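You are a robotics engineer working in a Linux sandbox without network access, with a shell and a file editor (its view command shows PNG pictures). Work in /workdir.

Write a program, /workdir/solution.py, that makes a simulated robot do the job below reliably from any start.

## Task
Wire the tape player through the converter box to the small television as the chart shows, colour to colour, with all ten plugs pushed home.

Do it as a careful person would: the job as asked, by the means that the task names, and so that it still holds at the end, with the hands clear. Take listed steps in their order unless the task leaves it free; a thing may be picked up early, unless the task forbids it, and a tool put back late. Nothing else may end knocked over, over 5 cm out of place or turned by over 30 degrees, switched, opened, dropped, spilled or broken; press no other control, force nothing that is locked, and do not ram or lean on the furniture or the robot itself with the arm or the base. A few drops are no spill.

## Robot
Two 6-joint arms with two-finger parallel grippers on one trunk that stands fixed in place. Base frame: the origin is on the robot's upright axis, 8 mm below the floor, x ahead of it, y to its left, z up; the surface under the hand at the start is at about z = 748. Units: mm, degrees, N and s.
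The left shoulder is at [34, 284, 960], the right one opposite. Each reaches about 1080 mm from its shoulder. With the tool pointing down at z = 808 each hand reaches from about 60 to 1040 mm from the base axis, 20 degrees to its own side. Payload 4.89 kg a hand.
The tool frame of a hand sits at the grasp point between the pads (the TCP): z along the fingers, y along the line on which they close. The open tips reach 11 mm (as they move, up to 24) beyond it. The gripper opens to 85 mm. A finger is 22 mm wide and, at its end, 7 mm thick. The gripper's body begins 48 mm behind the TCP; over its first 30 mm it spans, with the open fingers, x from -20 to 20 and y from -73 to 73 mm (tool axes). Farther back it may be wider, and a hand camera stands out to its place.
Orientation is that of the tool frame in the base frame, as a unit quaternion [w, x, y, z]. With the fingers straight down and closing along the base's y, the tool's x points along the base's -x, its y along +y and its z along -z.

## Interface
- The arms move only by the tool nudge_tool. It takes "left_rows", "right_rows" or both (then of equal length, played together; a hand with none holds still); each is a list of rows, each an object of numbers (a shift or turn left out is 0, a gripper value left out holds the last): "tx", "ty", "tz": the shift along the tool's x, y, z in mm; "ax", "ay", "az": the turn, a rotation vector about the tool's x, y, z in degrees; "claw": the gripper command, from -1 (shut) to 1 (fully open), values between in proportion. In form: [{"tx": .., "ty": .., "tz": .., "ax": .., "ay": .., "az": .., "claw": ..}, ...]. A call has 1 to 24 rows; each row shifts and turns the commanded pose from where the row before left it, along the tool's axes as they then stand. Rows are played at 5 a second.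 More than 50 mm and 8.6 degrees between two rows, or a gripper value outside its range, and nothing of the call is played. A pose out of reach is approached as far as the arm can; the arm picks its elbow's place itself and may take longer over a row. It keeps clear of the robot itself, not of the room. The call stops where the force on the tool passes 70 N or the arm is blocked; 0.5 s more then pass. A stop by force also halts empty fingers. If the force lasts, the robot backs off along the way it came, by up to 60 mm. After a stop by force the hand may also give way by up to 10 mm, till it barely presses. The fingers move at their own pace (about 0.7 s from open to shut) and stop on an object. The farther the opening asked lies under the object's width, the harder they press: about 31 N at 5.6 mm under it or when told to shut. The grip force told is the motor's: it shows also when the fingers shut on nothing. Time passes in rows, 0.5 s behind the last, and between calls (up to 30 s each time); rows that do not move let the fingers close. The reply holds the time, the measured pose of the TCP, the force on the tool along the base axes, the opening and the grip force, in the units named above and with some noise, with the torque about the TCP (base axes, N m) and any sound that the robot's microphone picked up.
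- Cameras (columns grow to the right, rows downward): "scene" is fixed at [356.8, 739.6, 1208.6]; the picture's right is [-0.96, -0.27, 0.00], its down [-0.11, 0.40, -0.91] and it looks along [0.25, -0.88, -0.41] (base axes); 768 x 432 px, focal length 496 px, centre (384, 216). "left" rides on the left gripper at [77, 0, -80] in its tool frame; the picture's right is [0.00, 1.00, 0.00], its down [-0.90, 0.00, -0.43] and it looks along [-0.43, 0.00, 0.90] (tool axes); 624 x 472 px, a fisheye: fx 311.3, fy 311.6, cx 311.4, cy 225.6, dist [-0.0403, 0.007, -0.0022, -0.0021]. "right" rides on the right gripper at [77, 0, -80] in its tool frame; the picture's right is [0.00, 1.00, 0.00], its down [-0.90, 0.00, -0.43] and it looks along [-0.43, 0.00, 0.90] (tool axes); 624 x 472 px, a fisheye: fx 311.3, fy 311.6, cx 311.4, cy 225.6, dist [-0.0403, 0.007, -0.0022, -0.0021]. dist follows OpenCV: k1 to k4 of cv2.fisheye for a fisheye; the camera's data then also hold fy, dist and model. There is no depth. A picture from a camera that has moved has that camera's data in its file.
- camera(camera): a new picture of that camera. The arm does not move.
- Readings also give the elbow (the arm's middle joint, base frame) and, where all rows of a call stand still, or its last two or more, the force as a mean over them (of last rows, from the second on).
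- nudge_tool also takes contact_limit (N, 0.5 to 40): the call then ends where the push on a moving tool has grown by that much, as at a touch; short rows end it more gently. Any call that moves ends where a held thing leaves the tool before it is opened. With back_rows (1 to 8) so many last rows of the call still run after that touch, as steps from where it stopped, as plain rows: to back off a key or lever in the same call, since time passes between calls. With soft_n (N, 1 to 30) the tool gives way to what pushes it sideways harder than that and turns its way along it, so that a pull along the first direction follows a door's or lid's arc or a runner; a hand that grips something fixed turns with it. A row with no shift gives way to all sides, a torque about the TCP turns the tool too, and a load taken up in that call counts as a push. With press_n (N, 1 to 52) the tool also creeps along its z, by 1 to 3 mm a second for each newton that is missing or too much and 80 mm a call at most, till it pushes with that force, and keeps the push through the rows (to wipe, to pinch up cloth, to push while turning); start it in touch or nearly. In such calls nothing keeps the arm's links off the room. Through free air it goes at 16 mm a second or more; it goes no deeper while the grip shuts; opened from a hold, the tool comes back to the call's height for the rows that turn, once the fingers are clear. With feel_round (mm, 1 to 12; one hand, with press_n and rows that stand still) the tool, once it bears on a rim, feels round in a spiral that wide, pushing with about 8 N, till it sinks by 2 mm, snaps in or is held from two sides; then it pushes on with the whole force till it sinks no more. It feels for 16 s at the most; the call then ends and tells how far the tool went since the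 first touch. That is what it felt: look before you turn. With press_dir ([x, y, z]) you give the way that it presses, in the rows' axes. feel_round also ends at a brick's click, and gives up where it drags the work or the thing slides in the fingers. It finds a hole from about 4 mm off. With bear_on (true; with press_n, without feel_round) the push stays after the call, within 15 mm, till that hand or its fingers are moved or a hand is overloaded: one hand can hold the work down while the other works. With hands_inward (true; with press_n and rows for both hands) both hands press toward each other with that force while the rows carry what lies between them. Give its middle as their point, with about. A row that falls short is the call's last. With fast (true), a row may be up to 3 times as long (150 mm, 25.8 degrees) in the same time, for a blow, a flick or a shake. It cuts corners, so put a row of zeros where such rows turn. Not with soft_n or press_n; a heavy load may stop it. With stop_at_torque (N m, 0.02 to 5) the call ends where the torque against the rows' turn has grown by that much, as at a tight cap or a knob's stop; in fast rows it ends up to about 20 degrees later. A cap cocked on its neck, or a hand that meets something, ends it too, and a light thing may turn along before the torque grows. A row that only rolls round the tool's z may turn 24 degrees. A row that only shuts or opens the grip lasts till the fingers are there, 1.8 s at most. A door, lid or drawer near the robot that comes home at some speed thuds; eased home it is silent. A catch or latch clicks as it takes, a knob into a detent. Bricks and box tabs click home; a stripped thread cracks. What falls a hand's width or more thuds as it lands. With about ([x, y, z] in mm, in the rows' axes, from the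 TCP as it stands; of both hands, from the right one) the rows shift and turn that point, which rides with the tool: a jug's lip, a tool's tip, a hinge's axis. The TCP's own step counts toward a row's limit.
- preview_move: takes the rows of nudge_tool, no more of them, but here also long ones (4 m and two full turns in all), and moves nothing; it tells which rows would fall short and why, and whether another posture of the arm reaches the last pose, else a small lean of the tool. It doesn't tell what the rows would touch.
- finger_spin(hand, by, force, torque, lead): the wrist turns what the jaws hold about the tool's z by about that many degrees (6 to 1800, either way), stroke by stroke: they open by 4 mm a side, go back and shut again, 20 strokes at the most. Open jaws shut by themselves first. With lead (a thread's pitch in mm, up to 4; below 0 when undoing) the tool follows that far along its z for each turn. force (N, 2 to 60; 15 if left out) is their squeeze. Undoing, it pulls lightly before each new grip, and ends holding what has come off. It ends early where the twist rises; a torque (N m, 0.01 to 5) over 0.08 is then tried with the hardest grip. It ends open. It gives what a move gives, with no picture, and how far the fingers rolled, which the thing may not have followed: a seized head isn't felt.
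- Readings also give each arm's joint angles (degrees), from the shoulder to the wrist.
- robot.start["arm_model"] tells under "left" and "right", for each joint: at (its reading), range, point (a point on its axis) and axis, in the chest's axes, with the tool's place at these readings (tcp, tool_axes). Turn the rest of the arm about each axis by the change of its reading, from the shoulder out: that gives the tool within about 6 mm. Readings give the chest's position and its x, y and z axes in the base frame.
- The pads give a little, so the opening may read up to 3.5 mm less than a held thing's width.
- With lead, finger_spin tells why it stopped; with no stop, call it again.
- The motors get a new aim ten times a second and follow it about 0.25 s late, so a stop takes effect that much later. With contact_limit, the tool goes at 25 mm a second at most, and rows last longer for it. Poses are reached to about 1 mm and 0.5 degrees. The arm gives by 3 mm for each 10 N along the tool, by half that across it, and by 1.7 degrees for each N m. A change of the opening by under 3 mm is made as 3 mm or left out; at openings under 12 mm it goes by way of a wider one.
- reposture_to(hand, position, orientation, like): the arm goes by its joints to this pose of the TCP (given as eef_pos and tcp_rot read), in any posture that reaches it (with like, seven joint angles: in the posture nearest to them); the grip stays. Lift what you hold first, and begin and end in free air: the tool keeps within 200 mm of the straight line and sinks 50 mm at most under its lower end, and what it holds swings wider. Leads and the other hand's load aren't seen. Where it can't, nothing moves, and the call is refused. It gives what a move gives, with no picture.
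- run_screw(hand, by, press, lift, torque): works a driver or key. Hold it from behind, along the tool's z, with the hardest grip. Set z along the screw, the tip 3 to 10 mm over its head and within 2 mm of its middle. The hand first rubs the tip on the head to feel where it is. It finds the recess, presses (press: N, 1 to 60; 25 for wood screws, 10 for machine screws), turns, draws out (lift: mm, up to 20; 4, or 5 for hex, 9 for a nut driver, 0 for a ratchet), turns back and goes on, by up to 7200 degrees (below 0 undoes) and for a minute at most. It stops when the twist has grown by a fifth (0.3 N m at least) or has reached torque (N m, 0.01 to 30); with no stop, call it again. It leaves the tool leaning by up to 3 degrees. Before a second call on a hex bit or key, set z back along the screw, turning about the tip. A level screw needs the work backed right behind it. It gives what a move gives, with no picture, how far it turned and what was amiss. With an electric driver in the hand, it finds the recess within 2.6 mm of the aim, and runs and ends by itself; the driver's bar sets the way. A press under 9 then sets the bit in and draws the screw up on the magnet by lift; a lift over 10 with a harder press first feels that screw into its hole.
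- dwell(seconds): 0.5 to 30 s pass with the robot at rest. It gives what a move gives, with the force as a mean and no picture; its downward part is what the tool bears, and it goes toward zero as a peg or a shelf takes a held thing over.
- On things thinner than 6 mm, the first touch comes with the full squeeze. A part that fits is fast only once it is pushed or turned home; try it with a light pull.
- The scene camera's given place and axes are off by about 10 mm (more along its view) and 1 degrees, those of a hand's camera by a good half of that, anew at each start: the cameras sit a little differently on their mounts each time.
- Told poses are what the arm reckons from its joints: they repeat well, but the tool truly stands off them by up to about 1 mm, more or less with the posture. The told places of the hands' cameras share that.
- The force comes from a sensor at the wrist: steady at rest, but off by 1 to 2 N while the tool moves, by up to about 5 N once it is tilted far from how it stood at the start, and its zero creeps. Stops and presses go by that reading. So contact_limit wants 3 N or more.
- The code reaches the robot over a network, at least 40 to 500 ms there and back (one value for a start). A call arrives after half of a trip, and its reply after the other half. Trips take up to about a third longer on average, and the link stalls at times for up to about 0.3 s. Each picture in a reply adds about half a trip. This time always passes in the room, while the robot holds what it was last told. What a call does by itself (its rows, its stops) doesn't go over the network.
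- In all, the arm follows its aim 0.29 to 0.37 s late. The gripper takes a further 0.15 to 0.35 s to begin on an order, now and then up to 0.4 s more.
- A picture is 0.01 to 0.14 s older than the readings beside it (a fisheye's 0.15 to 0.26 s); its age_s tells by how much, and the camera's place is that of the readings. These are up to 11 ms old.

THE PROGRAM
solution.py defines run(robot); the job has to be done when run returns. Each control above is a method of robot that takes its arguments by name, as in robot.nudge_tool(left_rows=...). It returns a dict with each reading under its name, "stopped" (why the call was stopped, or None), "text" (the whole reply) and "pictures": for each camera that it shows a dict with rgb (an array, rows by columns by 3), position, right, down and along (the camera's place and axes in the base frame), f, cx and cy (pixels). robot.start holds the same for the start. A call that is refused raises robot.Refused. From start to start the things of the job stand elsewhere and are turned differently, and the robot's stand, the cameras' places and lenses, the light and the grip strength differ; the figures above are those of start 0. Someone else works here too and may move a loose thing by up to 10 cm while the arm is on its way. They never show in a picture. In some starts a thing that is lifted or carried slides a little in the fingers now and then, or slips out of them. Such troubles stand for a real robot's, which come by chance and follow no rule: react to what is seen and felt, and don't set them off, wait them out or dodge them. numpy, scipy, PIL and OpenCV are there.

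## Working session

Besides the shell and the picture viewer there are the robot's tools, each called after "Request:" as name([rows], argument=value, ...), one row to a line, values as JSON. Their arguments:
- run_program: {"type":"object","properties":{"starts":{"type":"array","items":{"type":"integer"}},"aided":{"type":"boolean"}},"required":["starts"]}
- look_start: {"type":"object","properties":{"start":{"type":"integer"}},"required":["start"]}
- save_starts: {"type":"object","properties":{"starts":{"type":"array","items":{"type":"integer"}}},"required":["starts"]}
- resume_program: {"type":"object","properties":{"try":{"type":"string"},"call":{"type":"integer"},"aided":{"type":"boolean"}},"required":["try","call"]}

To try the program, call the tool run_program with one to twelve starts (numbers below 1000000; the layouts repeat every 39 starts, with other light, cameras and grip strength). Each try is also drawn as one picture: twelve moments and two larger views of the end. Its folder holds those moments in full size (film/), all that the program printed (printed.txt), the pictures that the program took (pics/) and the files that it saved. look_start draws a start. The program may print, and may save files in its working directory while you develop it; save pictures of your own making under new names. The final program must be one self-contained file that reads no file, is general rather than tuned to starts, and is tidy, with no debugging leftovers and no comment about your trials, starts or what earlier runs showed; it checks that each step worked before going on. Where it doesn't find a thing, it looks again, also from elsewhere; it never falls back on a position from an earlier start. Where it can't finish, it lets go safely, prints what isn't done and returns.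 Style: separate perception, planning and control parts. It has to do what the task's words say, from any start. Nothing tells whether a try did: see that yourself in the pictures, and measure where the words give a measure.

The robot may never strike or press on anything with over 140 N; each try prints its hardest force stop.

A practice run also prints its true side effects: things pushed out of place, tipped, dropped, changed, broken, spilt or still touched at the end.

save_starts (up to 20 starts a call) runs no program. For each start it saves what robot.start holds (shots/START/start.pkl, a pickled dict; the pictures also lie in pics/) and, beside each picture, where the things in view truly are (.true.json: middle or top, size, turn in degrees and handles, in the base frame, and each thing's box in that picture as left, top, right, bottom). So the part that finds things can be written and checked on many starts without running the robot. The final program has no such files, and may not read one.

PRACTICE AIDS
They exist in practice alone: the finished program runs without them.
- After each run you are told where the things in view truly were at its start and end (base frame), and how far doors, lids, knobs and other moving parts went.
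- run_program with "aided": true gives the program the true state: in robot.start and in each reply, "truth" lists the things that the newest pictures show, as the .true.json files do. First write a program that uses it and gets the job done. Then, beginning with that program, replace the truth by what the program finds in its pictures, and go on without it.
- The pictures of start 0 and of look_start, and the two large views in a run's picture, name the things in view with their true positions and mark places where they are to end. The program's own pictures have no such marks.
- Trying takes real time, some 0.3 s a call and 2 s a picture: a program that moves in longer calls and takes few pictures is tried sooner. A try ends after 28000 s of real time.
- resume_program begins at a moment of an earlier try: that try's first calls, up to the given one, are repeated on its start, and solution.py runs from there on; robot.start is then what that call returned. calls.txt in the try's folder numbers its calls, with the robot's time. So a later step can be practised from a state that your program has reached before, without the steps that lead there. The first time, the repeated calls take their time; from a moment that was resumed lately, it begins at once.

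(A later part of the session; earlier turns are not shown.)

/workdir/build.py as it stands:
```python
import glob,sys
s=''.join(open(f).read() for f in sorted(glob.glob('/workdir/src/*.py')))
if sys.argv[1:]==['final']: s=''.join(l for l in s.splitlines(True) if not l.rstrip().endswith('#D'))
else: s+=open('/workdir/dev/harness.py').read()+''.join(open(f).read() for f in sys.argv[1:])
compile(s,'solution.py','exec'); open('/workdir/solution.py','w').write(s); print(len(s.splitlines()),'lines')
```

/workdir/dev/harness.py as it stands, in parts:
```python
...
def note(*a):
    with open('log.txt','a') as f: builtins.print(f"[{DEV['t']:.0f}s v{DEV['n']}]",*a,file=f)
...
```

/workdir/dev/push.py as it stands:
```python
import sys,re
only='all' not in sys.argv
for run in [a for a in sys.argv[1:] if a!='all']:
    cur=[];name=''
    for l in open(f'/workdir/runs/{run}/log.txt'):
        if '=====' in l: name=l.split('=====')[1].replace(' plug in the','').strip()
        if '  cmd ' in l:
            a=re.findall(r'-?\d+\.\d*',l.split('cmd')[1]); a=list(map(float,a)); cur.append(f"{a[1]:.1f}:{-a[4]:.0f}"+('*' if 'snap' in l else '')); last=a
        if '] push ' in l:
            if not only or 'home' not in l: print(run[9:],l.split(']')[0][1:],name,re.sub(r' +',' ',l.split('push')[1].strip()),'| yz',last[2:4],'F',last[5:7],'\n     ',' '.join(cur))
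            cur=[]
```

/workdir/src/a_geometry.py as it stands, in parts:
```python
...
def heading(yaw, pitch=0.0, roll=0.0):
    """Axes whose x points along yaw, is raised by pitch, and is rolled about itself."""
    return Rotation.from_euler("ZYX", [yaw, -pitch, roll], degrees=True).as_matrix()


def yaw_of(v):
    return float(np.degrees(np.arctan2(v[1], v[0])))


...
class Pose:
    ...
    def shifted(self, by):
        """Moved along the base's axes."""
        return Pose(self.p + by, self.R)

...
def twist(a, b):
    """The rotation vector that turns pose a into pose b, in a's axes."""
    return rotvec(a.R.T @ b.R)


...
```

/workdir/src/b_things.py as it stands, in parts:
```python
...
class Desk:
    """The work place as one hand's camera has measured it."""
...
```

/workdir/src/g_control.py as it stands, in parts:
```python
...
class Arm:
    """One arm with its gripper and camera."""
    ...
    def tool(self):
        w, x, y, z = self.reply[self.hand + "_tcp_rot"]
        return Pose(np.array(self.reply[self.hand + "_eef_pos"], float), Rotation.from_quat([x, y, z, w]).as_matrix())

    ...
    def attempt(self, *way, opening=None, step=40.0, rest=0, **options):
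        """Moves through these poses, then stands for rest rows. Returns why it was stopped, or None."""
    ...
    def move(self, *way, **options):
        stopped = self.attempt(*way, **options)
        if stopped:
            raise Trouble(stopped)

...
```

Request:
run_program(starts=[0,3,26,17,19,32,37,28], aided=true)

```text
start 0: the program ran to its end; ended at 1483 s after 999 calls; force stops 0; side effects: none; picture: runs/009_start0/film.png
truly, at the start (base frame, mm): white audio lead middle [554.0, 274.0, 750.0]; white audio plug middle [674.0, 333.0, 754.0], turned -88.0 degrees; white audio plug middle [678.0, 223.0, 754.0], turned -88.0 degrees; yellow video lead middle [585.0, 147.0, 750.0]; yellow video plug middle [719.0, 158.0, 754.0], turned -110.0 degrees; yellow video plug middle [682.0, 55.0, 754.0], turned -110.0 degrees; red audio lead middle [574.0, -23.0, 750.0]; red audio plug middle [705.0, 5.0, 754.0], turned -102.0 degrees; red audio plug middle [682.0, -102.0, 754.0], turned -102.0 degrees; black picture lead middle [474.0, -80.0, 751.0]; black picture plug middle [591.0, -20.0, 754.0], turned -87.0 degrees; black picture plug middle [595.0, -130.0, 754.0], turned -88.0 degrees; grey power lead middle [504.0, -375.0, 750.0]; grey power plug middle [623.0, -317.0, 754.0], turned -89.0 degrees; grey power plug middle [625.0, -428.0, 754.0], turned -89.0 degrees; small television middle [789.0, -357.0, 847.0], turned -93.0 degrees
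truly, at the end (base frame, mm): white audio lead middle [634.0, 85.0, 769.0]; white audio plug middle [763.0, 167.0, 789.0], turned -93.0 degrees; white audio plug middle [736.0, -13.0, 790.0], turned -95.0 degrees; yellow video lead middle [646.0, 87.0, 767.0]; yellow video plug middle [765.0, 207.0, 790.0], turned -93.0 degrees; yellow video plug middle [733.0, -53.0, 790.0], turned -95.0 degrees; red audio lead middle [633.0, 81.0, 763.0]; red audio plug middle [761.0, 128.0, 790.0], turned -93.0 degrees; red audio plug middle [740.0, 26.0, 790.0], turned -95.0 degrees; black picture lead middle [629.0, -186.0, 766.0]; black picture plug middle [726.0, -108.0, 790.0], turned -94.0 degrees; black picture plug middle [757.0, -278.0, 789.0], turned -104.0 degrees; grey power lead middle [627.0, -192.0, 768.0]; grey power plug middle [717.0, -157.0, 788.0], turned -95.0 degrees; grey power plug middle [768.0, -229.0, 790.0], turned -103.0 degrees; small television middle [828.0, -346.0, 847.0], turned -103.0 degrees
white lead: stopped in row 19 (right hand): the arm was blocked (forearm on something outs
white lead: stopped in row 19 (right hand): the arm was blocked; the commanded pose is now
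white lead: stopped in row 19 (right hand): the arm was blocked (forearm on something outs
white lead: stopped in row 19 (right hand): the arm was blocked; the commanded pose is now
white lead: stopped in row 19 (right hand): the arm was blocked; the commanded pose is now
white lead: stopped in row 19 (right hand): the arm was blocked; the commanded pose is now
Check: stopped in row 20 (right hand): the arm was blocked; the commanded pose is now the 
white lead: stopped in row 20 (right hand): the arm was blocked; the commanded pose is now
white lead: stopped in row 1 (left hand): the held thing left the tool; the commanded pose
white lead: stopped in row 1 (left hand): the held thing left the tool; the commanded pose
All ten plugs are home.

start 3: the program ran to its end; ended at 907 s after 642 calls; force stops 0; side effects: none; picture: runs/009_start3/film.png
truly, at the start (base frame, mm): white audio lead middle [591.0, 110.0, 750.0]; white audio plug middle [705.0, 174.0, 756.0], turned -81.0 degrees; white audio plug middle [722.0, 66.0, 756.0], turned -90.0 degrees; yellow video lead middle [674.0, 34.0, 754.0]; yellow video plug middle [803.0, 107.0, 756.0], turned -80.0 degrees; yellow video plug middle [785.0, -3.0, 756.0], turned -76.0 degrees; red audio lead middle [671.0, -82.0, 753.0]; red audio plug middle [784.0, -39.0, 756.0], turned -100.0 degrees; red audio plug middle [800.0, -146.0, 756.0], turned -98.0 degrees; black picture lead middle [672.0, -92.0, 754.0]; black picture plug middle [811.0, -130.0, 755.0], turned -121.0 degrees; black picture plug middle [727.0, -187.0, 755.0], turned -112.0 degrees; grey power lead middle [561.0, -296.0, 751.0]; grey power plug middle [677.0, -234.0, 756.0], turned -86.0 degrees; grey power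 plug middle [684.0, -343.0, 755.0], turned -86.0 degrees; small television middle [909.0, -417.0, 848.0], turned -94.0 degrees
truly, at the end (base frame, mm): white audio lead middle [763.0, 33.0, 772.0]; white audio plug middle [896.0, 114.0, 792.0], turned -90.0 degrees; white audio plug middle [861.0, -67.0, 791.0], turned -95.0 degrees; yellow video lead middle [775.0, 33.0, 768.0]; yellow video plug middle [896.0, 154.0, 791.0], turned -90.0 degrees; yellow video plug middle [858.0, -107.0, 791.0], turned -95.0 degrees; red audio lead middle [766.0, 20.0, 763.0]; red audio plug middle [895.0, 75.0, 791.0], turned -91.0 degrees; red audio plug middle [865.0, -27.0, 791.0], turned -95.0 degrees; black picture lead middle [730.0, -245.0, 770.0]; black picture plug middle [850.0, -161.0, 791.0], turned -95.0 degrees; black picture plug middle [828.0, -361.0, 791.0], turned -95.0 degrees; grey power lead middle [722.0, -246.0, 770.0]; grey power plug middle [846.0, -211.0, 791.0], turned -95.0 degrees; grey power plug middle [831.0, -311.0, 791.0], turned -94.0 degrees
yellow lead: the fingers shut to 0 mm instead of 12 mm
All ten plugs are home.

start 26: the program ran to its end; ended at 945 s after 671 calls; force stops 0; side effects: none; picture: runs/009_start26/film.png
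truly, at the start (base frame, mm): white audio lead middle [654.0, 154.0, 750.0]; white audio plug middle [743.0, 254.0, 753.0], turned -66.0 degrees; white audio plug middle [788.0, 153.0, 753.0], turned -66.0 degrees; yellow video lead middle [547.0, -32.0, 749.0]; yellow video plug middle [660.0, 53.0, 753.0], turned -75.0 degrees; yellow video plug middle [670.0, -63.0, 753.0], turned -75.0 degrees; red audio lead middle [628.0, -72.0, 750.0]; red audio plug middle [747.0, -10.0, 753.0], turned -87.0 degrees; red audio plug middle [753.0, -119.0, 753.0], turned -87.0 degrees; black picture lead middle [623.0, -317.0, 751.0]; black picture plug middle [741.0, -256.0, 753.0], turned -87.0 degrees; black picture plug middle [744.0, -367.0, 753.0], turned -86.0 degrees; grey power lead middle [580.0, -404.0, 751.0]; grey power plug middle [707.0, -437.0, 753.0], turned -129.0 degrees; grey power plug middle [639.0, -524.0, 753.0], turned -128.0 degrees; small television middle [858.0, -482.0, 846.0], turned -95.0 degrees
truly, at the end (base frame, mm): white audio lead middle [703.0, -16.0, 769.0]; white audio plug middle [825.0, 66.0, 789.0], turned -94.0 degrees; white audio plug middle [812.0, -113.0, 789.0], turned -94.0 degrees; yellow video lead middle [715.0, -18.0, 766.0]; yellow video plug middle [828.0, 105.0, 789.0], turned -93.0 degrees; yellow video plug middle [809.0, -153.0, 789.0], turned -94.0 degrees; red audio lead middle [728.0, -72.0, 771.0]; red audio plug middle [823.0, 26.0, 789.0], turned -93.0 degrees; red audio plug middle [815.0, -73.0, 789.0], turned -94.0 degrees; black picture lead middle [709.0, -279.0, 766.0]; black picture plug middle [803.0, -208.0, 788.0], turned -94.0 degrees; black picture plug middle [779.0, -424.0, 789.0], turned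 -96.0 degrees; grey power lead middle [685.0, -309.0, 768.0]; grey power plug middle [800.0, -258.0, 789.0], turned -94.0 degrees; grey power plug middle [783.0, -375.0, 789.0], turned -95.0 degrees; small television middle [858.0, -482.0, 846.0], turned -95.0 degrees
yellow lead: the fingers shut to 2 mm instead of 12 mm
All ten plugs are home.

start 17: the program ran to its end; ended at 1213 s after 830 calls; force stops 0; side effects: none; picture: runs/009_start17/film.png
truly, at the start (base frame, mm): white audio lead middle [584.0, 251.0, 734.0]; white audio plug middle [698.0, 321.0, 738.0], turned -83.0 degrees; white audio plug middle [712.0, 212.0, 738.0], turned -83.0 degrees; yellow video lead middle [541.0, 44.0, 734.0]; yellow video plug middle [616.0, 156.0, 738.0], turned -58.0 degrees; yellow video plug middle [674.0, 62.0, 738.0], turned -58.0 degrees; red audio lead middle [572.0, -171.0, 734.0]; red audio plug middle [668.0, -78.0, 738.0], turned -70.0 degrees; red audio plug middle [705.0, -181.0, 738.0], turned -70.0 degrees; black picture lead middle [517.0, -219.0, 736.0]; black picture plug middle [626.0, -144.0, 738.0], turned -80.0 degrees; black picture plug middle [644.0, -253.0, 738.0], turned -81.0 degrees; grey power lead middle [493.0, -260.0, 734.0]; grey power plug middle [606.0, -191.0, 738.0], turned -83.0 degrees; grey power plug middle [619.0, -300.0, 738.0], turned -83.0 degrees; small television middle [845.0, -339.0, 831.0], turned -84.0 degrees
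truly, at the end (base frame, mm): white audio lead middle [642.0, 88.0, 751.0]; white audio plug middle [765.0, 178.0, 774.0], turned -87.0 degrees; white audio plug middle [750.0, -7.0, 773.0], turned -89.0 degrees; yellow video lead middle [728.0, 74.0, 774.0]; yellow video plug middle [766.0, 219.0, 773.0], turned -88.0 degrees; yellow video plug middle [751.0, -47.0, 774.0], turned -89.0 degrees; red audio lead middle [692.0, 31.0, 755.0]; red audio plug middle [770.0, 139.0, 773.0], turned -87.0 degrees; red audio plug middle [749.0, 33.0, 774.0], turned -89.0 degrees; black picture lead middle [649.0, -195.0, 752.0]; black picture plug middle [749.0, -102.0, 774.0], turned -88.0 degrees; black picture plug middle [776.0, -276.0, 773.0], turned -93.0 degrees; grey power lead middle [647.0, -198.0, 753.0]; grey power plug middle [751.0, -152.0, 774.0], turned -89.0 degrees; grey power plug middle [778.0, -226.0, 773.0], turned -92.0 degrees
white lead: stopped in row 20 (right hand): the arm was blocked; the commanded pose is now
All ten plugs are home.

start 19: the program ran to its end; ended at 1977 s after 1437 calls; force stops 0; side effects: none; picture: runs/009_start19/film.png
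truly, at the start (base frame, mm): white audio lead middle [641.0, 239.0, 737.0]; white audio plug middle [722.0, 345.0, 740.0], turned -62.0 degrees; white audio plug middle [774.0, 248.0, 740.0], turned -62.0 degrees; yellow video lead middle [613.0, 180.0, 738.0]; yellow video plug middle [689.0, 290.0, 740.0], turned -58.0 degrees; yellow video plug middle [747.0, 197.0, 740.0], turned -59.0 degrees; red audio lead middle [685.0, 40.0, 738.0]; red audio plug middle [794.0, 117.0, 740.0], turned -79.0 degrees; red audio plug middle [816.0, 8.0, 740.0], turned -80.0 degrees; black picture lead middle [682.0, -31.0, 737.0]; black picture plug middle [770.0, 67.0, 740.0], turned -67.0 degrees; black picture plug middle [813.0, -34.0, 740.0], turned -67.0 degrees; grey power lead middle [630.0, -115.0, 738.0]; grey power plug middle [758.0, -98.0, 740.0], turned -110.0 degrees; grey power plug middle [729.0, -205.0, 740.0], turned -107.0 degrees; small television middle [959.0, -246.0, 833.0], turned -91.0 degrees
truly, at the end (base frame, mm): white audio lead middle [718.0, 202.0, 756.0]; white audio plug middle [828.0, 290.0, 775.0], turned -85.0 degrees; white audio plug middle [835.0, 112.0, 776.0], turned -85.0 degrees; yellow video lead middle [729.0, 188.0, 756.0]; yellow video plug middle [824.0, 329.0, 776.0], turned -83.0 degrees; yellow video plug middle [842.0, 73.0, 776.0], turned -86.0 degrees; red audio lead middle [724.0, 178.0, 751.0]; red audio plug middle [831.0, 250.0, 776.0], turned -85.0 degrees; red audio plug middle [835.0, 152.0, 776.0], turned -85.0 degrees; black picture lead middle [750.0, -97.0, 754.0]; black picture plug middle [844.0, 17.0, 776.0], turned -85.0 degrees; black picture plug middle [875.0, -193.0, 776.0], turned -92.0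 degrees; grey power lead middle [746.0, -94.0, 753.0]; grey power plug middle [848.0, -33.0, 775.0], turned -86.0 degrees; grey power plug middle [877.0, -144.0, 776.0], turned -91.0 degrees
yellow lead: the yellow plug in the converter isn't home
yellow lead: the yellow plug in the converter isn't home
yellow lead: the yellow plug in the converter isn't home
yellow lead: the yellow plug in the converter isn't home
yellow lead: the yellow plug in the converter isn't home
yellow lead: the yellow plug in the converter isn't home
white lead: the white plug in the converter isn't home
white lead: the white plug in the converter isn't home
white lead: the white plug in the converter isn't home
white lead: the white plug in the converter isn't home
white lead: the white plug in the converter isn't home
white lead: stopped in row 1 (left hand): the held thing left the tool; the commanded pose
white lead: the white plug in the converter isn't home
Check: the white plug in the converter isn't home
white lead: the white plug in the converter isn't home
white lead: the white plug in the converter isn't home
white lead: the white plug in the converter isn't home
white lead: the white plug in the converter isn't home
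white lead: the white plug in the converter isn't home
All ten plugs are home.

start 32: the program ran to its end; ended at 940 s after 665 calls; force stops 0; side effects: none; picture: runs/009_start32/film.png
truly, at the start (base frame, mm): white audio lead middle [592.0, 315.0, 735.0]; white audio plug middle [703.0, 389.0, 738.0], turned -81.0 degrees; white audio plug middle [721.0, 280.0, 738.0], turned -81.0 degrees; yellow video lead middle [503.0, 31.0, 735.0]; yellow video plug middle [601.0, 122.0, 738.0], turned -71.0 degrees; yellow video plug middle [636.0, 18.0, 738.0], turned -71.0 degrees; red audio lead middle [604.0, -166.0, 738.0]; red audio plug middle [668.0, -57.0, 738.0], turned -58.0 degrees; red audio plug middle [745.0, -146.0, 739.0], turned -63.0 degrees; black picture lead middle [579.0, -201.0, 735.0]; black picture plug middle [669.0, -109.0, 738.0], turned -71.0 degrees; black picture plug middle [716.0, -221.0, 738.0], turned -74.0 degrees; grey power lead middle [644.0, -205.0, 736.0]; grey power plug middle [769.0, -223.0, 738.0], turned -122.0 degrees; grey power plug middle [719.0, -319.0, 738.0], turned -127.0 degrees; small television middle [901.0, -300.0, 831.0], turned -78.0 degrees
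truly, at the end (base frame, mm): white audio lead middle [657.0, 125.0, 754.0]; white audio plug middle [780.0, 223.0, 774.0], turned -83.0 degrees; white audio plug middle [763.0, 37.0, 774.0], turned -84.0 degrees; yellow video lead middle [667.0, 125.0, 755.0]; yellow video plug middle [773.0, 263.0, 774.0], turned -82.0 degrees; yellow video plug middle [768.0, -3.0, 774.0], turned -84.0 degrees; red audio lead middle [654.0, 127.0, 750.0]; red audio plug middle [785.0, 184.0, 774.0], turned -83.0 degrees; red audio plug middle [759.0, 77.0, 774.0], turned -83.0 degrees; black picture lead middle [682.0, -182.0, 751.0]; black picture plug middle [771.0, -57.0, 773.0], turned -83.0 degrees; black picture plug middle [807.0, -268.0, 774.0], turned -79.0 degrees; grey power lead middle [671.0, -181.0, 753.0]; grey power plug middle [777.0, -107.0, 774.0], turned -83.0 degrees; grey power plug middle [797.0, -220.0, 775.0], turned -78.0 degrees
All ten plugs are home.

start 37: the program ran to its end; ended at 993 s after 716 calls; force stops 0; side effects: none; picture: runs/009_start37/film.png
truly, at the start (base frame, mm): white audio lead middle [616.0, 264.0, 748.0]; white audio plug middle [695.0, 373.0, 751.0], turned -60.0 degrees; white audio plug middle [749.0, 277.0, 751.0], turned -60.0 degrees; yellow video lead middle [632.0, 112.0, 748.0]; yellow video plug middle [764.0, 137.0, 751.0], turned -104.0 degrees; yellow video plug middle [738.0, 30.0, 751.0], turned -104.0 degrees; red audio lead middle [729.0, -48.0, 749.0]; red audio plug middle [846.0, 18.0, 751.0], turned -87.0 degrees; red audio plug middle [852.0, -92.0, 751.0], turned -87.0 degrees; black picture lead middle [668.0, -185.0, 748.0]; black picture plug middle [760.0,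 -92.0, 751.0], turned -69.0 degrees; black picture plug middle [799.0, -194.0, 751.0], turned -69.0 degrees; grey power lead middle [645.0, -313.0, 748.0]; grey power plug middle [755.0, -240.0, 751.0], turned -81.0 degrees; grey power plug middle [772.0, -349.0, 751.0], turned -81.0 degrees; small television middle [977.0, -313.0, 844.0], turned -96.0 degrees
truly, at the end (base frame, mm): white audio lead middle [785.0, 136.0, 769.0]; white audio plug middle [927.0, 219.0, 788.0], turned -79.0 degrees; white audio plug middle [875.0, 48.0, 787.0], turned -88.0 degrees; yellow video lead middle [792.0, 136.0, 768.0]; yellow video plug middle [919.0, 259.0, 787.0], turned -79.0 degrees; yellow video plug middle [877.0, 8.0, 787.0], turned -88.0 degrees; red audio lead middle [787.0, 133.0, 763.0]; red audio plug middle [933.0, 180.0, 787.0], turned -80.0 degrees; red audio plug middle [873.0, 88.0, 787.0], turned -87.0 degrees; black picture lead middle [777.0, -154.0, 765.0]; black picture plug middle [876.0, -47.0, 787.0], turned -87.0 degrees; black picture plug middle [898.0, -254.0, 787.0], turned -97.0 degrees; grey power lead middle [774.0, -153.0, 767.0]; grey power plug middle [879.0, -97.0, 787.0], turned -88.0 degrees; grey power plug middle [903.0, -204.0, 788.0], turned -96.0 degrees
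red lead: the red plug in the player isn't home
red lead: the red plug in the player isn't home
All ten plugs are home.

start 28: the program ran to its end; ended at 1195 s after 901 calls; force stops 1, the hardest at 102 N; side effects: none; picture: runs/009_start28/film.png
truly, at the start (base frame, mm): white audio lead middle [545.0, 315.0, 742.0]; white audio plug middle [665.0, 374.0, 746.0], turned -88.0 degrees; white audio plug middle [668.0, 264.0, 746.0], turned -88.0 degrees; yellow video lead middle [522.0, 175.0, 742.0]; yellow video plug middle [656.0, 185.0, 746.0], turned -110.0 degrees; yellow video plug middle [618.0, 82.0, 746.0], turned -110.0 degrees; red audio lead middle [587.0, -52.0, 743.0]; red audio plug middle [705.0, 9.0, 746.0], turned -87.0 degrees; red audio plug middle [713.0, -101.0, 746.0], turned -87.0 degrees; black picture lead middle [589.0, -71.0, 742.0]; black picture plug middle [718.0, -37.0, 745.0], turned -100.0 degrees; black picture plug middle [696.0, -145.0, 745.0], turned -100.0 degrees; grey power lead middle [418.0, -246.0, 735.0]; grey power plug middle [538.0, -193.0, 746.0], turned -91.0 degrees; grey power plug middle [535.0, -303.0, 745.0], turned -91.0 degrees; small television middle [800.0, -358.0, 838.0], turned -103.0 degrees
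truly, at the end (base frame, mm): white audio lead middle [637.0, 102.0, 763.0]; white audio plug middle [755.0, 191.0, 781.0], turned -92.0 degrees; white audio plug middle [752.0, 9.0, 781.0], turned -94.0 degrees; yellow video lead middle [522.0, 175.0, 742.0]; yellow video plug middle [656.0, 185.0, 746.0], turned -110.0 degrees; yellow video plug middle [618.0, 82.0, 746.0], turned -110.0 degrees; red audio lead middle [636.0, 112.0, 761.0]; red audio plug middle [754.0, 151.0, 781.0], turned -92.0 degrees; red audio plug middle [755.0, 49.0, 781.0], turned -94.0 degrees; black picture lead middle [625.0, -176.0, 760.0]; black picture plug middle [743.0, -86.0, 782.0], turned -94.0 degrees; black picture plug middle [728.0, -291.0, 781.0], turned -103.0 degrees; grey power lead middle [417.0, -247.0, 735.0]; grey power plug middle [536.0, -195.0, 746.0], turned -92.0 degrees; grey power plug middle [535.0, -303.0, 745.0], turned -90.0 degrees; small television middle [800.0, -358.0, 838.0], turned -103.0 degrees
grey lead: the right arm doesn't get to its place
grey lead: the socket can't be seen
grey lead: the socket can't be seen
grey lead: the socket can't be seen
grey lead: the socket can't be seen
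grey lead: the socket can't be seen
grey lead: the socket can't be seen
grey lead: the socket can't be seen
yellow lead: the socket can't be seen
yellow lead: the socket can't be seen
yellow lead: the socket can't be seen
yellow lead: the socket can't be seen
yellow lead: the socket can't be seen
yellow lead: the socket can't be seen
yellow lead: the socket can't be seen
yellow lead: the socket can't be seen
Check: stopped in row 13 (right hand): the force on the tool passed its limit at 102 N (th
Check: the television wasn't found
grey lead: no loose plug was found
grey lead: no loose plug was found
grey lead: no loose plug was found
grey lead: no loose plug was found
grey lead: no loose plug was found
grey lead: no loose plug was found
grey lead: no loose plug was found
grey lead: no loose plug was found
yellow lead: the socket can't be seen
yellow lead: the socket can't be seen
yellow lead: the socket can't be seen
yellow lead: the socket can't be seen
yellow lead: the socket can't be seen
yellow lead: the socket can't be seen
yellow lead: the socket can't be seen
yellow lead: the socket can't be seen
Check: the left arm doesn't get to its place
Check: the left arm doesn't get to its place
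Check: the right arm doesn't get to its place
Check: the television wasn't found
Not done: red plug in the converter, black plug in the converter, grey plug in the convert
```

```bash
cd /workdir; grep -h END runs/009*/log.txt; W=220 dev/lg 009_start28 "desk|find|mouth|=====|push|STOP|SHORT|PRINT|brace" | head -36; dev/lg 009_start28 "STOP|SHORT|confirm" | tail -22 | cut -c1-220
```

```text
[1483s v269] END real 2149
[1213s v203] END real 2196
[1976s v310] END real 2768
[945s v198] END real 1613
[1195s v332] END real 1696
[907s v191] END real 1660
[940s v183] END real 1528
[993s v193] END real 1592
[27s v8] desk right [3.76 0.3 -0.84 -0.06 0.06 -0.1] [763.97 7.51 781.85] -4.277901904145552
[32s v9] find television 0.83 [730.82 -343.05 781.85] -12.6
[58s v17] desk left [-3.05 -3.33 -3.84 -0.27 0.23 -0.05] [764.08 7.67 781.62] -4.093012313750193
[62s v18] ===== red plug in the player left
[68s v20] mouth 0.91 [0.28 -0.06 0.05] 0.2
[126s v29] push 0 0 home 13.1 TRUE [0.6 -0.1 0.5] pitch 0 nose [0.6 0. 0.6]
[134s v30] ===== red plug in the converter left
[139s v32] mouth 1.0 [-0.03 0.08 -0.07] 0.0
[200s v41] push 0 0 home 12.5 TRUE [0.1 0.3 -0.7] pitch 0 nose [0.1 0.5 -0.6]
[212s v42] ===== black plug in the television right
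[218s v44] mouth 0.81 [0.11 -0.15 -0.02] -0.0
[268s v52] STOP stopped in row 9 (left hand): contact [2. -2.7 1.5]
[268s v52] SHORT left [-0.36 -0.48 -15.28] ["left joints allow a turn about the tool's z of", 'stopped in row 9 (left hand)']
[272s v52] braced [0.06 -0.79 -0.62] [-0.14 1.38 -16.12] [-0.58 -1.73 34.63]
[291s v53] push 0 0 home 9.8 TRUE [-0.4 -0.2 0.1] pitch -2 nose [-0.4 -0.4 -0.6]
[296s v53] SHORT left [-1. 2.7 27.5] ["left joints allow a turn about the tool's z of"]
[309s v54] ===== black plug in the converter right
[315s v56] mouth 1.0 [0.18 -0.4 -0.03] 0.0
[367s v65] push 0 0 home 8.8 TRUE [-0.2 -0.5 0.4] pitch -1 nose [-0.2 -0.5 -0.1]
[378s v67] ===== grey plug in the converter right
[386s v69] mouth 1.0 [0.44 -0.1 0.05] 0.0
[419s v75] SHORT right [83.13 69.78 4.1] ['left_mean force', 'right_mean force', "right joints allow a turn about the tool's z of"]
[421s v76] SHORT right [96.89 52.7 4.1] ['right hand out of reach, approached as far as the arm can', "right joints allow a turn about the tool's z of"]
[424s v77] SHORT right [151.86 55.43 -26.66] ['left_mean force', 'right_mean force', "right joints allow a turn about the tool's z of"]
[425s v77] SHORT right [166.72 53.11 -26.16] ['right hand out of reach, approached as far as the arm can', "right joints allow a turn about the tool's z of"]
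[426s v77] SHORT right [165.92 52.21 -26.26] ['right hand out of reach, approached as far as the arm can', "right joints allow a turn about the tool's z of"]
[427s v77] SHORT right [165.62 50.81 -26.46] ['right hand out of reach, approached as far as the arm can', "right joints allow a turn about the tool's z of"]
[428s v77] SHORT right [165.62 49.81 -26.26] ['right hand out of reach, approached as far as the arm can', "right joints allow a turn about the tool's z of"]
[437s v77] PRINT grey lead: the right arm doesn't get to its place
[440s v77] SHORT right [54.59 11.23 116.45] ['left_mean force', 'right_mean force', "right joints allow a turn about the tool's z of"]
[443s v78] SHORT right [41.91 -158.29 116.45] ['right hand out of reach, approached as far as the arm can', "right joints allow a turn about the tool's z of"]
[445s v79] SHORT right [67.37 179.26 115.35] ['right hand out of reach, approached as far as the arm can', "right joints allow a turn about the tool's z of"]
[448s v80] SHORT right [29.63 -330.32 115.35] ['right hand out of reach, approached as far as the arm can', "right joints allow a turn about the tool's z of"]
[450s v81] SHORT right [79.86 345.09 114.35] ['right hand out of reach, approached as far as the arm can', "right joints allow a turn about the tool's z of"]
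[450s v82] ===== grey plug in the converter right
[453s v82] SHORT right [153.41 96.57 -5.9] ['right hand out of reach, approached as far as the arm can', "right joints allow a turn about the tool's z of"]
[1159s v323] SHORT left [-22.44 -56.92 -61.76] ['left hand out of reach, approached as far as the arm can', "left joints allow a turn about the tool's z of", 'stops so far']
[1160s v323] SHORT left [-22.44 -56.92 -61.86] ['left_mean force', 'right_mean force', "left joints allow a turn about the tool's z of", 'stops so far']
[1161s v323] SHORT left [-22.44 -56.92 -61.76] ['left hand out of reach, approached as far as the arm can', "left joints allow a turn about the tool's z of", 'stops so far']
[1162s v323] SHORT left [-22.44 -56.92 -61.76] ['left hand out of reach, approached as far as the arm can', "left joints allow a turn about the tool's z of", 'stops so far']
[1163s v323] SHORT left [-22.44 -56.92 -61.76] ['left hand out of reach, approached as far as the arm can', "left joints allow a turn about the tool's z of", 'stops so far']
[1170s v323] SHORT right [20.54 209.43 -214.] ['right hand out of reach, approached as far as the arm can', "right joints allow a turn about the tool's z of", 'stops so far']
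[1171s v324] SHORT right [13.93 118.08 -212.4] ['right hand out of reach, approached as far as the arm can', "right joints allow a turn about the tool's z of", 'stops so far']
[1173s v325] SHORT right [63.91 207.23 -160.85] ['right hand out of reach, approached as far as the arm can', "right joints allow a turn about the tool's z of", 'stops so far']
[1174s v326] SHORT right [43.85 105.01 -155.05] ['right hand out of reach, approached as far as the arm can', "right joints allow a turn about the tool's z of", 'stops so far']
[1174s v327] confirm black plug in the converter empty False 0.0 [0. 0. 0.] hdmi [743 -86 782] y-4 p0 s0.00 err[-0.6 -0.2 -0.2] -0 1
[1176s v327] SHORT right [-4.49 156.95 -228.63] ['right hand out of reach, approached as far as the arm can', "right joints allow a turn about the tool's z of", 'stops so far']
[1178s v327] SHORT right [6.06 155.31 -266.83] ['right hand out of reach, approached as far as the arm can', "right joints allow a turn about the tool's z of", 'stops so far']
[1179s v327] SHORT right [6.06 155.31 -267.03] ['left_mean force', 'right_mean force', "right joints allow a turn about the tool's z of", 'stops so far']
[1180s v327] SHORT right [5.26 154.61 -265.93] ['right hand out of reach, approached as far as the arm can', "right joints allow a turn about the tool's z of", 'stops so far']
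[1181s v327] SHORT right [6.26 148.31 -258.13] ['right hand out of reach, approached as far as the arm can', "right joints allow a turn about the tool's z of", 'stops so far']
[1182s v327] SHORT right [6.96 147.31 -257.33] ['right hand out of reach, approached as far as the arm can', "right joints allow a turn about the tool's z of", 'stops so far']
[1184s v327] SHORT right [16.2 -11.43 -195.] ['right hand out of reach, approached as far as the arm can', "right joints allow a turn about the tool's z of", 'stops so far']
[1185s v328] SHORT right [-2. -99.84 -193.] ['right hand out of reach, approached as far as the arm can', "right joints allow a turn about the tool's z of", 'stops so far']
[1187s v329] SHORT right [-148.58 -50.6 -96.09] ['right hand out of reach, approached as far as the arm can', "right joints allow a turn about the tool's z of", 'stops so far']
[1189s v330] SHORT right [-172.85 -167.39 -94.89] ['right hand out of reach, approached as far as the arm can', "right joints allow a turn about the tool's z of", 'stops so far']
[1192s v331] SHORT right [-119.51 65.89 -93.89] ['right hand out of reach, approached as far as the arm can', "right joints allow a turn about the tool's z of", 'stops so far']
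[1195s v332] SHORT right [-251.5 -236.9 6.7] ['right hand out of reach, approached as far as the arm can', "right joints allow a turn about the tool's z of", 'stops so far']
```

View /workdir/runs/009_start0/film.png

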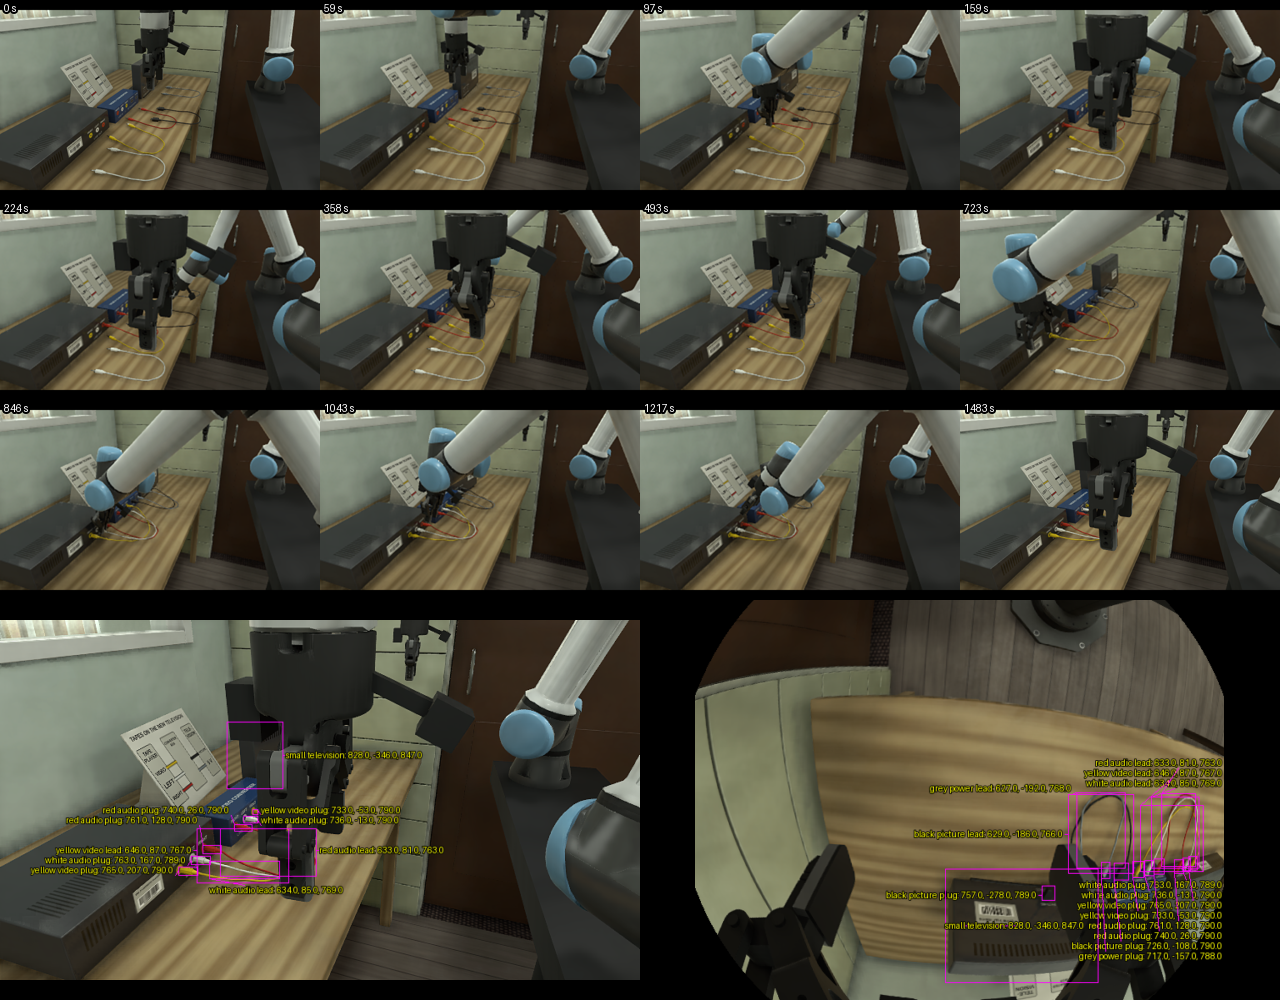

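```bash
cd /workdir && W=170 dev/lg 009_start0 "find|=====|push|STOP|brace|confirm|HAUL" | grep -v "contact" | sed 's/TRUE.*//; s/ phono .*//;s/; the commanded.*//' | head -48; echo; W=170 dev/lg 009_start28 "overview|close|grasp|gripped|HAUL" | awk '/^\[3[7-9]|^\[4[0-3]/'; awk '$2+0>395 && $2+0<425 || NR<3' runs/009_start28/calls.txt | cut -c1-200 | head
```

```text
[31s v9] find television 0.84 [719.42 -352.81 789.3] -3.0
[59s v18] ===== red plug in the player left
[120s v29] push 0 0 home 14.1 
[132s v30] ===== red plug in the converter right
[194s v41] push 0 0 home 12.9 
[202s v42] ===== black plug in the television right
[261s v52] braced [0.05 -0.79 -0.62] [-2.06 -0.51 -16.17] [-3.83 4.35 34.99]
[275s v53] push 0 0 home 9.4 
[292s v54] ===== black plug in the converter right
[354s v65] push 0 0 home 8.5 
[362s v66] ===== grey plug in the converter right
[428s v77] push 0 0 yielding 16.3 
[442s v81] confirm grey plug in the converter empty False 0.97 [-2.8 0.2 -1.7] barrel [719 -157 789] y-5 p0 s0.00 err[3.7 -0.1 1.2] -0 -4
[469s v82] push behind firm 8.5 8.5 barrel [719 -157 789] y-5 p0 s0.00 err[3.1 -0.2 3.2] 1 -9
[477s v83] ===== grey plug in the television right
[535s v93] braced [0.06 -0.64 -0.77] [0.39 -0.18 -17.98] [-3.61 3.26 35.15]
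[551s v94] push 0 0 home 8.5 
[576s v95] ===== yellow plug in the converter right
[635s v106] push 0 0 home 14.7 
[648s v107] ===== yellow plug in the player left
[706s v118] push 0 0 home 11.4 
[714s v119] ===== white plug in the converter left
[783s v130] push 0 0 home 19.3 
[790s v131] ===== white plug in the player left
[853s v142] push 0 0 yielding 19.4 
[867s v146] confirm white plug in the player empty False 0.97 [-3.5 0.7 1.1]
[880s v146] STOP stopped in row 19 (right hand): the arm was blocked (forearm on something outside)
[898s v150] confirm white plug in the player empty False 0.97 [-3.2 0.6 0.9]
[910s v150] STOP stopped in row 19 (right hand): the arm was blocked
[928s v154] confirm white plug in the player empty False 0.97 [-4. 0.4 -0.1]
[940s v154] STOP stopped in row 19 (right hand): the arm was blocked (forearm on something outside)
[958s v158] confirm white plug in the player empty False 0.98 [-3.3 0.8 0.5]
[971s v158] STOP stopped in row 19 (right hand): the arm was blocked
[990s v162] confirm white plug in the player empty False 0.97 [-3.3 0.5 0.1]
[1002s v162] STOP stopped in row 19 (right hand): the arm was blocked
[1021s v166] confirm white plug in the player empty False 0.97 [-2.9 0.5 0.3]
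[1034s v166] STOP stopped in row 19 (right hand): the arm was blocked
[1052s v170] confirm yellow plug in the player empty False 0.97 [-0.1 0. 0.4]
[1062s v174] confirm white plug in the player empty False 0.97 [-3.6 0.6 0.2]
[1075s v174] STOP stopped in row 20 (right hand): the arm was blocked
[1093s v178] confirm red plug in the player empty False 0.98 [-0. 0.2 -0.2]
[1103s v182] confirm red plug in the converter empty False 0.98 [0.7 0.1 0.9]
[1118s v186] confirm white plug in the converter empty False 0.97 [0.6 -0.1 -0.2]
[1128s v190] confirm yellow plug in the converter empty False 0.98 [0.7 0. -0.]
[1138s v194] confirm black plug in the converter empty False 0.97 [0.8 -0.6 -0.6] hdmi [726 -108 789] y-5 p0 s0.00 err[-0.8 0.3 -0.7] -1 -1
[1148s v198] confirm grey plug in the converter empty False 0.98 [-3.1 0.1 -1.5] barrel [719 -157 789] y-5 p0 s0.00 err[3.7 -0.1 1.2] -0 -3
[1156s v201] find television 0.67 [748.51 -329.66 789.3] -11.2
[1167s v205] confirm grey plug in the television empty False 0.93 [-0.8 -0.3 1.5] usb [754 -228 789] y-11 p0 s0.00 err[0.2 0.9 -0.7] -0 0

[378s v67] overview -170 ['usb [536 -303 746] y-1 p0 s0.97 err[0.1 -0. 0.8] -0 0', 'barrel [532 -193 746] y178 p-0 s0.90 err[-2.2 0.9 -0.2] 180 -0', 'usb [432 -79 745] y-
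[396s v73] close ['barrel [532 -194 746] y178 p-2 s0.88 err[-2.1 -0.2 0.5] -180 -2']
[396s v73] grasp open 28 snags 0 cost -2 tilt 12 entry None cord 29 tries 1
[413s v75] gripped 12.5 [-0.91 -0.13 0.56]
1 2.2 s nudge_tool
2 4.5 s nudge_tool
250 395.6 s nudge_tool
251 395.7 s camera
252 398.0 s preview_move
253 403.7 s nudge_tool
254 404.7 s nudge_tool
255 404.9 s camera
256 406.7 s nudge_tool
257 408.0 s nudge_tool
```

```bash
cd /workdir && python dev/push.py 009_start19 009_start37 009_start0 009_start17| sed 's/TRUE.*| yz/yz/; s/phono \[.*s0.00//' | paste - - | sed 's/  */ /g; s/\t//' | cut -c1-250 | awk 'NR<5||NR>7&&NR<11||NR>19'
```

```text
19 606s v101 yellow converter left 0 0 yielding 20.0 yz [-0.3, 1.6] F [3.7, 6.8]  -2.8:-0 -0.5:-0 1.7:2 3.1:6 5.4:6 6.8:8 7.4:12 7.8:14 8.5:18 9.0:21 9.4:23 11.5:24 12.7:24 13.4:24 15.1:25 17.3:25 18.1:26 20.0:25
19 650s v106 yellow converter left behind firm 11.2 8.3 err[3.9 0.2 1.5] -1 -3 | yz [-1.2, -0.1] F [5.6, 9.2]  -0.3:1 3.1:0 4.6:2 6.8:4 8.6:5 8.8:12 8.8:16 9.0:22 9.1:24 9.8:26 10.1:30 10.8:37 10.9:39 11.0:42 11.2:48 11.2:52
19 693s v111 yellow converter left behind firm 10.8 3.2 err[ 3.8 -0.8 1.5] -0 -3 | yz [-1.1, 3.7] F [8.9, 14.4]  0.6:0 3.4:1 5.2:0 7.6:3 9.5:5 9.8:13 10.0:16 9.8:19 10.0:26 10.1:29 10.2:35 10.3:38 10.6:44 10.7:46 10.8:53
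19 737s v116 yellow converter left behind firm 10.9 6.0 err[3.9 0.2 1.5] -1 -3 | yz [-1.2, 2.4] F [8.2, 12.1]  0.5:0 3.0:0 4.9:1 7.9:1 8.0:7 8.2:16 8.3:18 8.6:24 10.1:23 10.2:28 10.4:34 10.5:37 10.6:43 10.7:45 10.8:48 10.9:55
19 915s v136 yellow converter left behind firm 11.5 8.8 err[ 3.8 -0.8 1.5] -1 -2 | yz [-1.5, -1.3] F [5.3, 6.4]  0.7:0 2.8:1 5.1:4 6.8:5 8.8:6 8.9:12 9.1:18 9.2:20 9.6:26 10.2:27 10.4:32 10.9:35 11.1:38 11.3:44 11.4:47 11.5:53
19 994s v148 white converter left 0 0 yielding 19.5 yz [-0.0, 2.1] F [2.7, 6.6]  -1.7:0 -0.2:0 1.9:2 3.2:6 5.9:6 7.2:10 7.6:12 8.2:15 9.0:20 9.1:21 10.3:24 10.9:25 12.7:25 14.4:25 16.1:24 17.4:25 19.5:25
19 1036s v153 white converter left behind firm 10.7 8.0 err[4.6 0. 1.4] -1 -3 | yz [-1.2, 0.7] F [7.1, 10.7]  0.8:-0 3.1:0 5.0:2 7.3:3 9.0:5 9.3:13 9.5:16 9.7:20 9.9:26 10.0:29 10.1:35 10.2:37 10.5:43 10.6:46 10.7:52
19 1694s v248 yellow player left behind firm 11.4 8.8 err[3.6 0.1 1.5] -1 -3 | yz [-1.5, -0.7] F [4.4, 6.7]  0.3:0 3.5:1 5.6:0 7.6:3 9.2:5 9.4:12 9.4:15 9.6:21 9.7:24 10.5:28 10.7:32 10.9:35 10.9:38 11.1:45 11.2:48 11.4:53
19 1741s v253 yellow player left behind firm 11.5 8.8 err[3.6 0.1 1.5] -1 -3 | yz [-1.3, -1.1] F [3.8, 7.1]  0.7:-0 2.8:-0 6.1:0 8.1:0 9.6:1 9.8:8 9.9:15 10.0:19 10.1:24 10.5:27 10.6:30 11.0:35 11.0:38 11.2:44 11.3:48 11.5:53
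19 1785s v258 yellow player left behind firm 11.5 8.3 err[ 3.5 -0.9 1.5] -0 -3 | yz [-0.8, 0.9] F [6.4, 11.0]  -0.5:0 2.3:0 5.0:0 6.8:1 9.1:3 10.1:8 10.3:12 10.5:16 10.6:19 10.8:26 10.9:28 11.1:33 11.2:36 11.3:42 11.3:46 11.5:52
37 123s v29 red player left 0 0 yielding 18.8 yz [-1.9, 0.6] F [-3.6, 2.9]  -2.5:0 -0.4:0 1.6:0 2.9:5 5.5:7 7.2:9 7.7:12 8.4:15 8.8:18 10.7:18 11.9:19 13.2:20 14.8:20 16.5:20 17.3:19 18.8:20
37 162s v34 red player left behind yielding 21.3 7.6 err[-13.7 3.4 -0. ] 0 0 | yz [-3.0, -0.3] F [-6.3, -0.4]  -0.4:2 0.1:9 0.5:14 0.6:17 2.0:18 5.1:13 6.1:14 7.8:14 9.8:14 10.6:13 12.3:13 13.0:16 15.2:14 17.1:14 21.3:4
37 204s v39 red player left behind yielding 20.0 8.4 err[-5.9 1.8 0.3] 1 -2 | yz [-2.0, 0.2] F [-2.0, 5.2]  0.6:0 1.6:5 2.1:14 2.9:14 5.2:12 5.5:15 7.6:14 9.0:14 13.9:4 15.6:5 18.0:8 18.0:11 18.1:16 20.0:17
0 428s v77 grey converter right 0 0 yielding 16.3 yz [0.5, 0.4] F [-2.6, 6.9]  -3.5:-0 -0.4:0 1.0:4 2.1:6 3.3:11 4.1:14 4.3:15 5.0:21 5.2:22 6.9:24 7.7:26 8.6:27 10.4:26 12.4:26 13.7:25 16.3:25
0 469s v82 grey converter right behind firm 8.5 8.5 barrel [ 719 -157 789] y-5 p0 s0.00 err[ 3.1 -0.2 3.2] 1 -9 | yz [0.7, -3.4] F [-2.6, 2.0]  0.4:1 2.3:2 4.7:4 6.3:3 6.3:13 6.3:16 6.4:18 6.6:25 7.0:30 7.2:32 7.4:35 8.0:39 8.3:42 8.4:45 8.5:49
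0 853s v142 white player left 0 0 yielding 19.4 yz [-2.2, -0.4] F [-4.1, 3.6]  -2.5:0 -0.1:2 2.1:4 3.5:8 6.2:6 7.3:11 7.7:14 7.8:18 8.3:22 10.2:23 11.5:23 12.7:22 14.3:23 16.0:25 16.0:25 19.4:22
17 586s v101 yellow converter right 0 0 yielding 19.9 yz [0.2, 0.7] F [-7.0, 7.2]  -2.9:0 -0.3:0 1.3:2 3.0:6 5.2:6 6.7:10 7.5:12 7.8:15 8.1:17 8.5:22 9.7:25 10.6:26 12.3:26 13.3:28 14.3:27 16.7:28 17.5:28 19.9:26
17 628s v106 yellow converter right behind firm 11.7 8.8 err[ 3.5 -1.4 0.2] 1 -3 | yz [1.0, 0.4] F [-4.9, 9.4]  0.0:0 3.0:0 4.7:2 7.1:3 9.0:6 9.0:13 9.1:17 9.3:21 9.4:24 10.4:27 10.9:32 11.2:35 11.4:39 11.5:43 11.6:47 11.7:51
17 788s v132 white converter left 0 0 firm 18.5 yz [-0.2, 0.8] F [5.6, 6.6]  -2.3:1 -0.1:3 2.2:4 3.6:6 6.3:6 7.0:11 7.8:14 8.1:15 8.5:19 9.0:22 9.7:23 11.2:25 12.8:26 14.0:27 14.9:27 16.2:28 17.1:31 17.6:32 18.1:36 18.5:39
17 911s v149 white player left 0 0 yielding 18.6 yz [-2.2, 1.0] F [-1.2, 5.6]  -2.9:0 -0.5:0 1.8:2 3.3:7 5.9:6 6.8:9 7.8:14 8.1:15 8.6:19 9.2:21 10.2:24 11.4:23 12.8:24 14.1:25 15.8:23 18.1:24 18.6:26
17 998s v158 white player left behind firm 12.4 8.8 err[3.6 0.4 0.3] -1 -1 | yz [-0.8, -2.4] F [4.5, 5.8]  0.5:1 3.3:1 4.8:3 6.6:4 8.7:6 10.7:10 10.9:12 10.8:16 11.0:20 12.4:22 11.7:28 11.8:33 11.9:37 12.0:41 12.2:45 12.4:49
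17 1068s v167 white player left behind firm 11.6 8.8 err[2.9 0.4 0.3] 0 -1 | yz [-0.5, -1.4] F [3.0, 7.5]  0.2:-0 2.7:2 4.7:4 6.1:5 8.9:7 8.9:13 9.0:16 9.3:21 9.4:23 10.4:26 10.7:29 11.1:33 11.3:36 11.5:43 11.6:47 11.6:51
```

```bash
cd /workdir && grep -n "cmd 2.5 " runs/009_start19/log.txt | sed -n 6,8p | cut -c1-100; awk '$2+0>584 && $2+0<593' runs/009_start19/calls.txt; cat > dev/x_jam.py <<'E'
def run(robot):
    arm=Arm(robot,'left',Desk()); arm.attempt(rest=3)
    F=heading(yaw_of(-arm.tool.R[:,0])); inward=F[:,0]; calm=arm.force; p0=arm.tool; s=arm.aim; off=np.zeros(3)
    for i in range(40):
        f=(arm.force-calm)@F
        off+=[2.5 if -f[0]<8 else 1.2 if np.hypot(*f[1:])<3 else 0,*(0.25*f[1:])]
        arm.move(s.shifted(F@off)); f=(arm.force-calm)@F
        note(off.round(1),((arm.tool.p-p0.p)@F).round(1),twist(p0,arm.tool).round(1),f.round(1),(np.array(arm.reply['left_ft_torque'])@F).round(2),arm.reply.get('heard',''))
        if arm.snaps or (arm.tool.p-p0.p)@inward>24: break
E
python build.py dev/x_jam.py
```

```text
115:[506s v88]    cmd 2.5 [-2.6  0.  -0. ] [-0.2  0.2 -0.1] 
134:[586s v100]    cmd 2.5 [-2.8  0.4 -0.1] [ 0.5  0.4 -0.4] 
155:[632s v105]    cmd 2.5 [-0.3  0.5 -0.6] [-1.  -0.5 -0.4] 
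366 584.2 s nudge_tool
367 585.5 s nudge_tool
368 586.5 s nudge_tool
369 587.6 s nudge_tool
370 588.6 s nudge_tool
371 589.7 s nudge_tool
372 590.8 s nudge_tool
373 591.9 s nudge_tool
374 592.9 s nudge_tool
1593 lines
```

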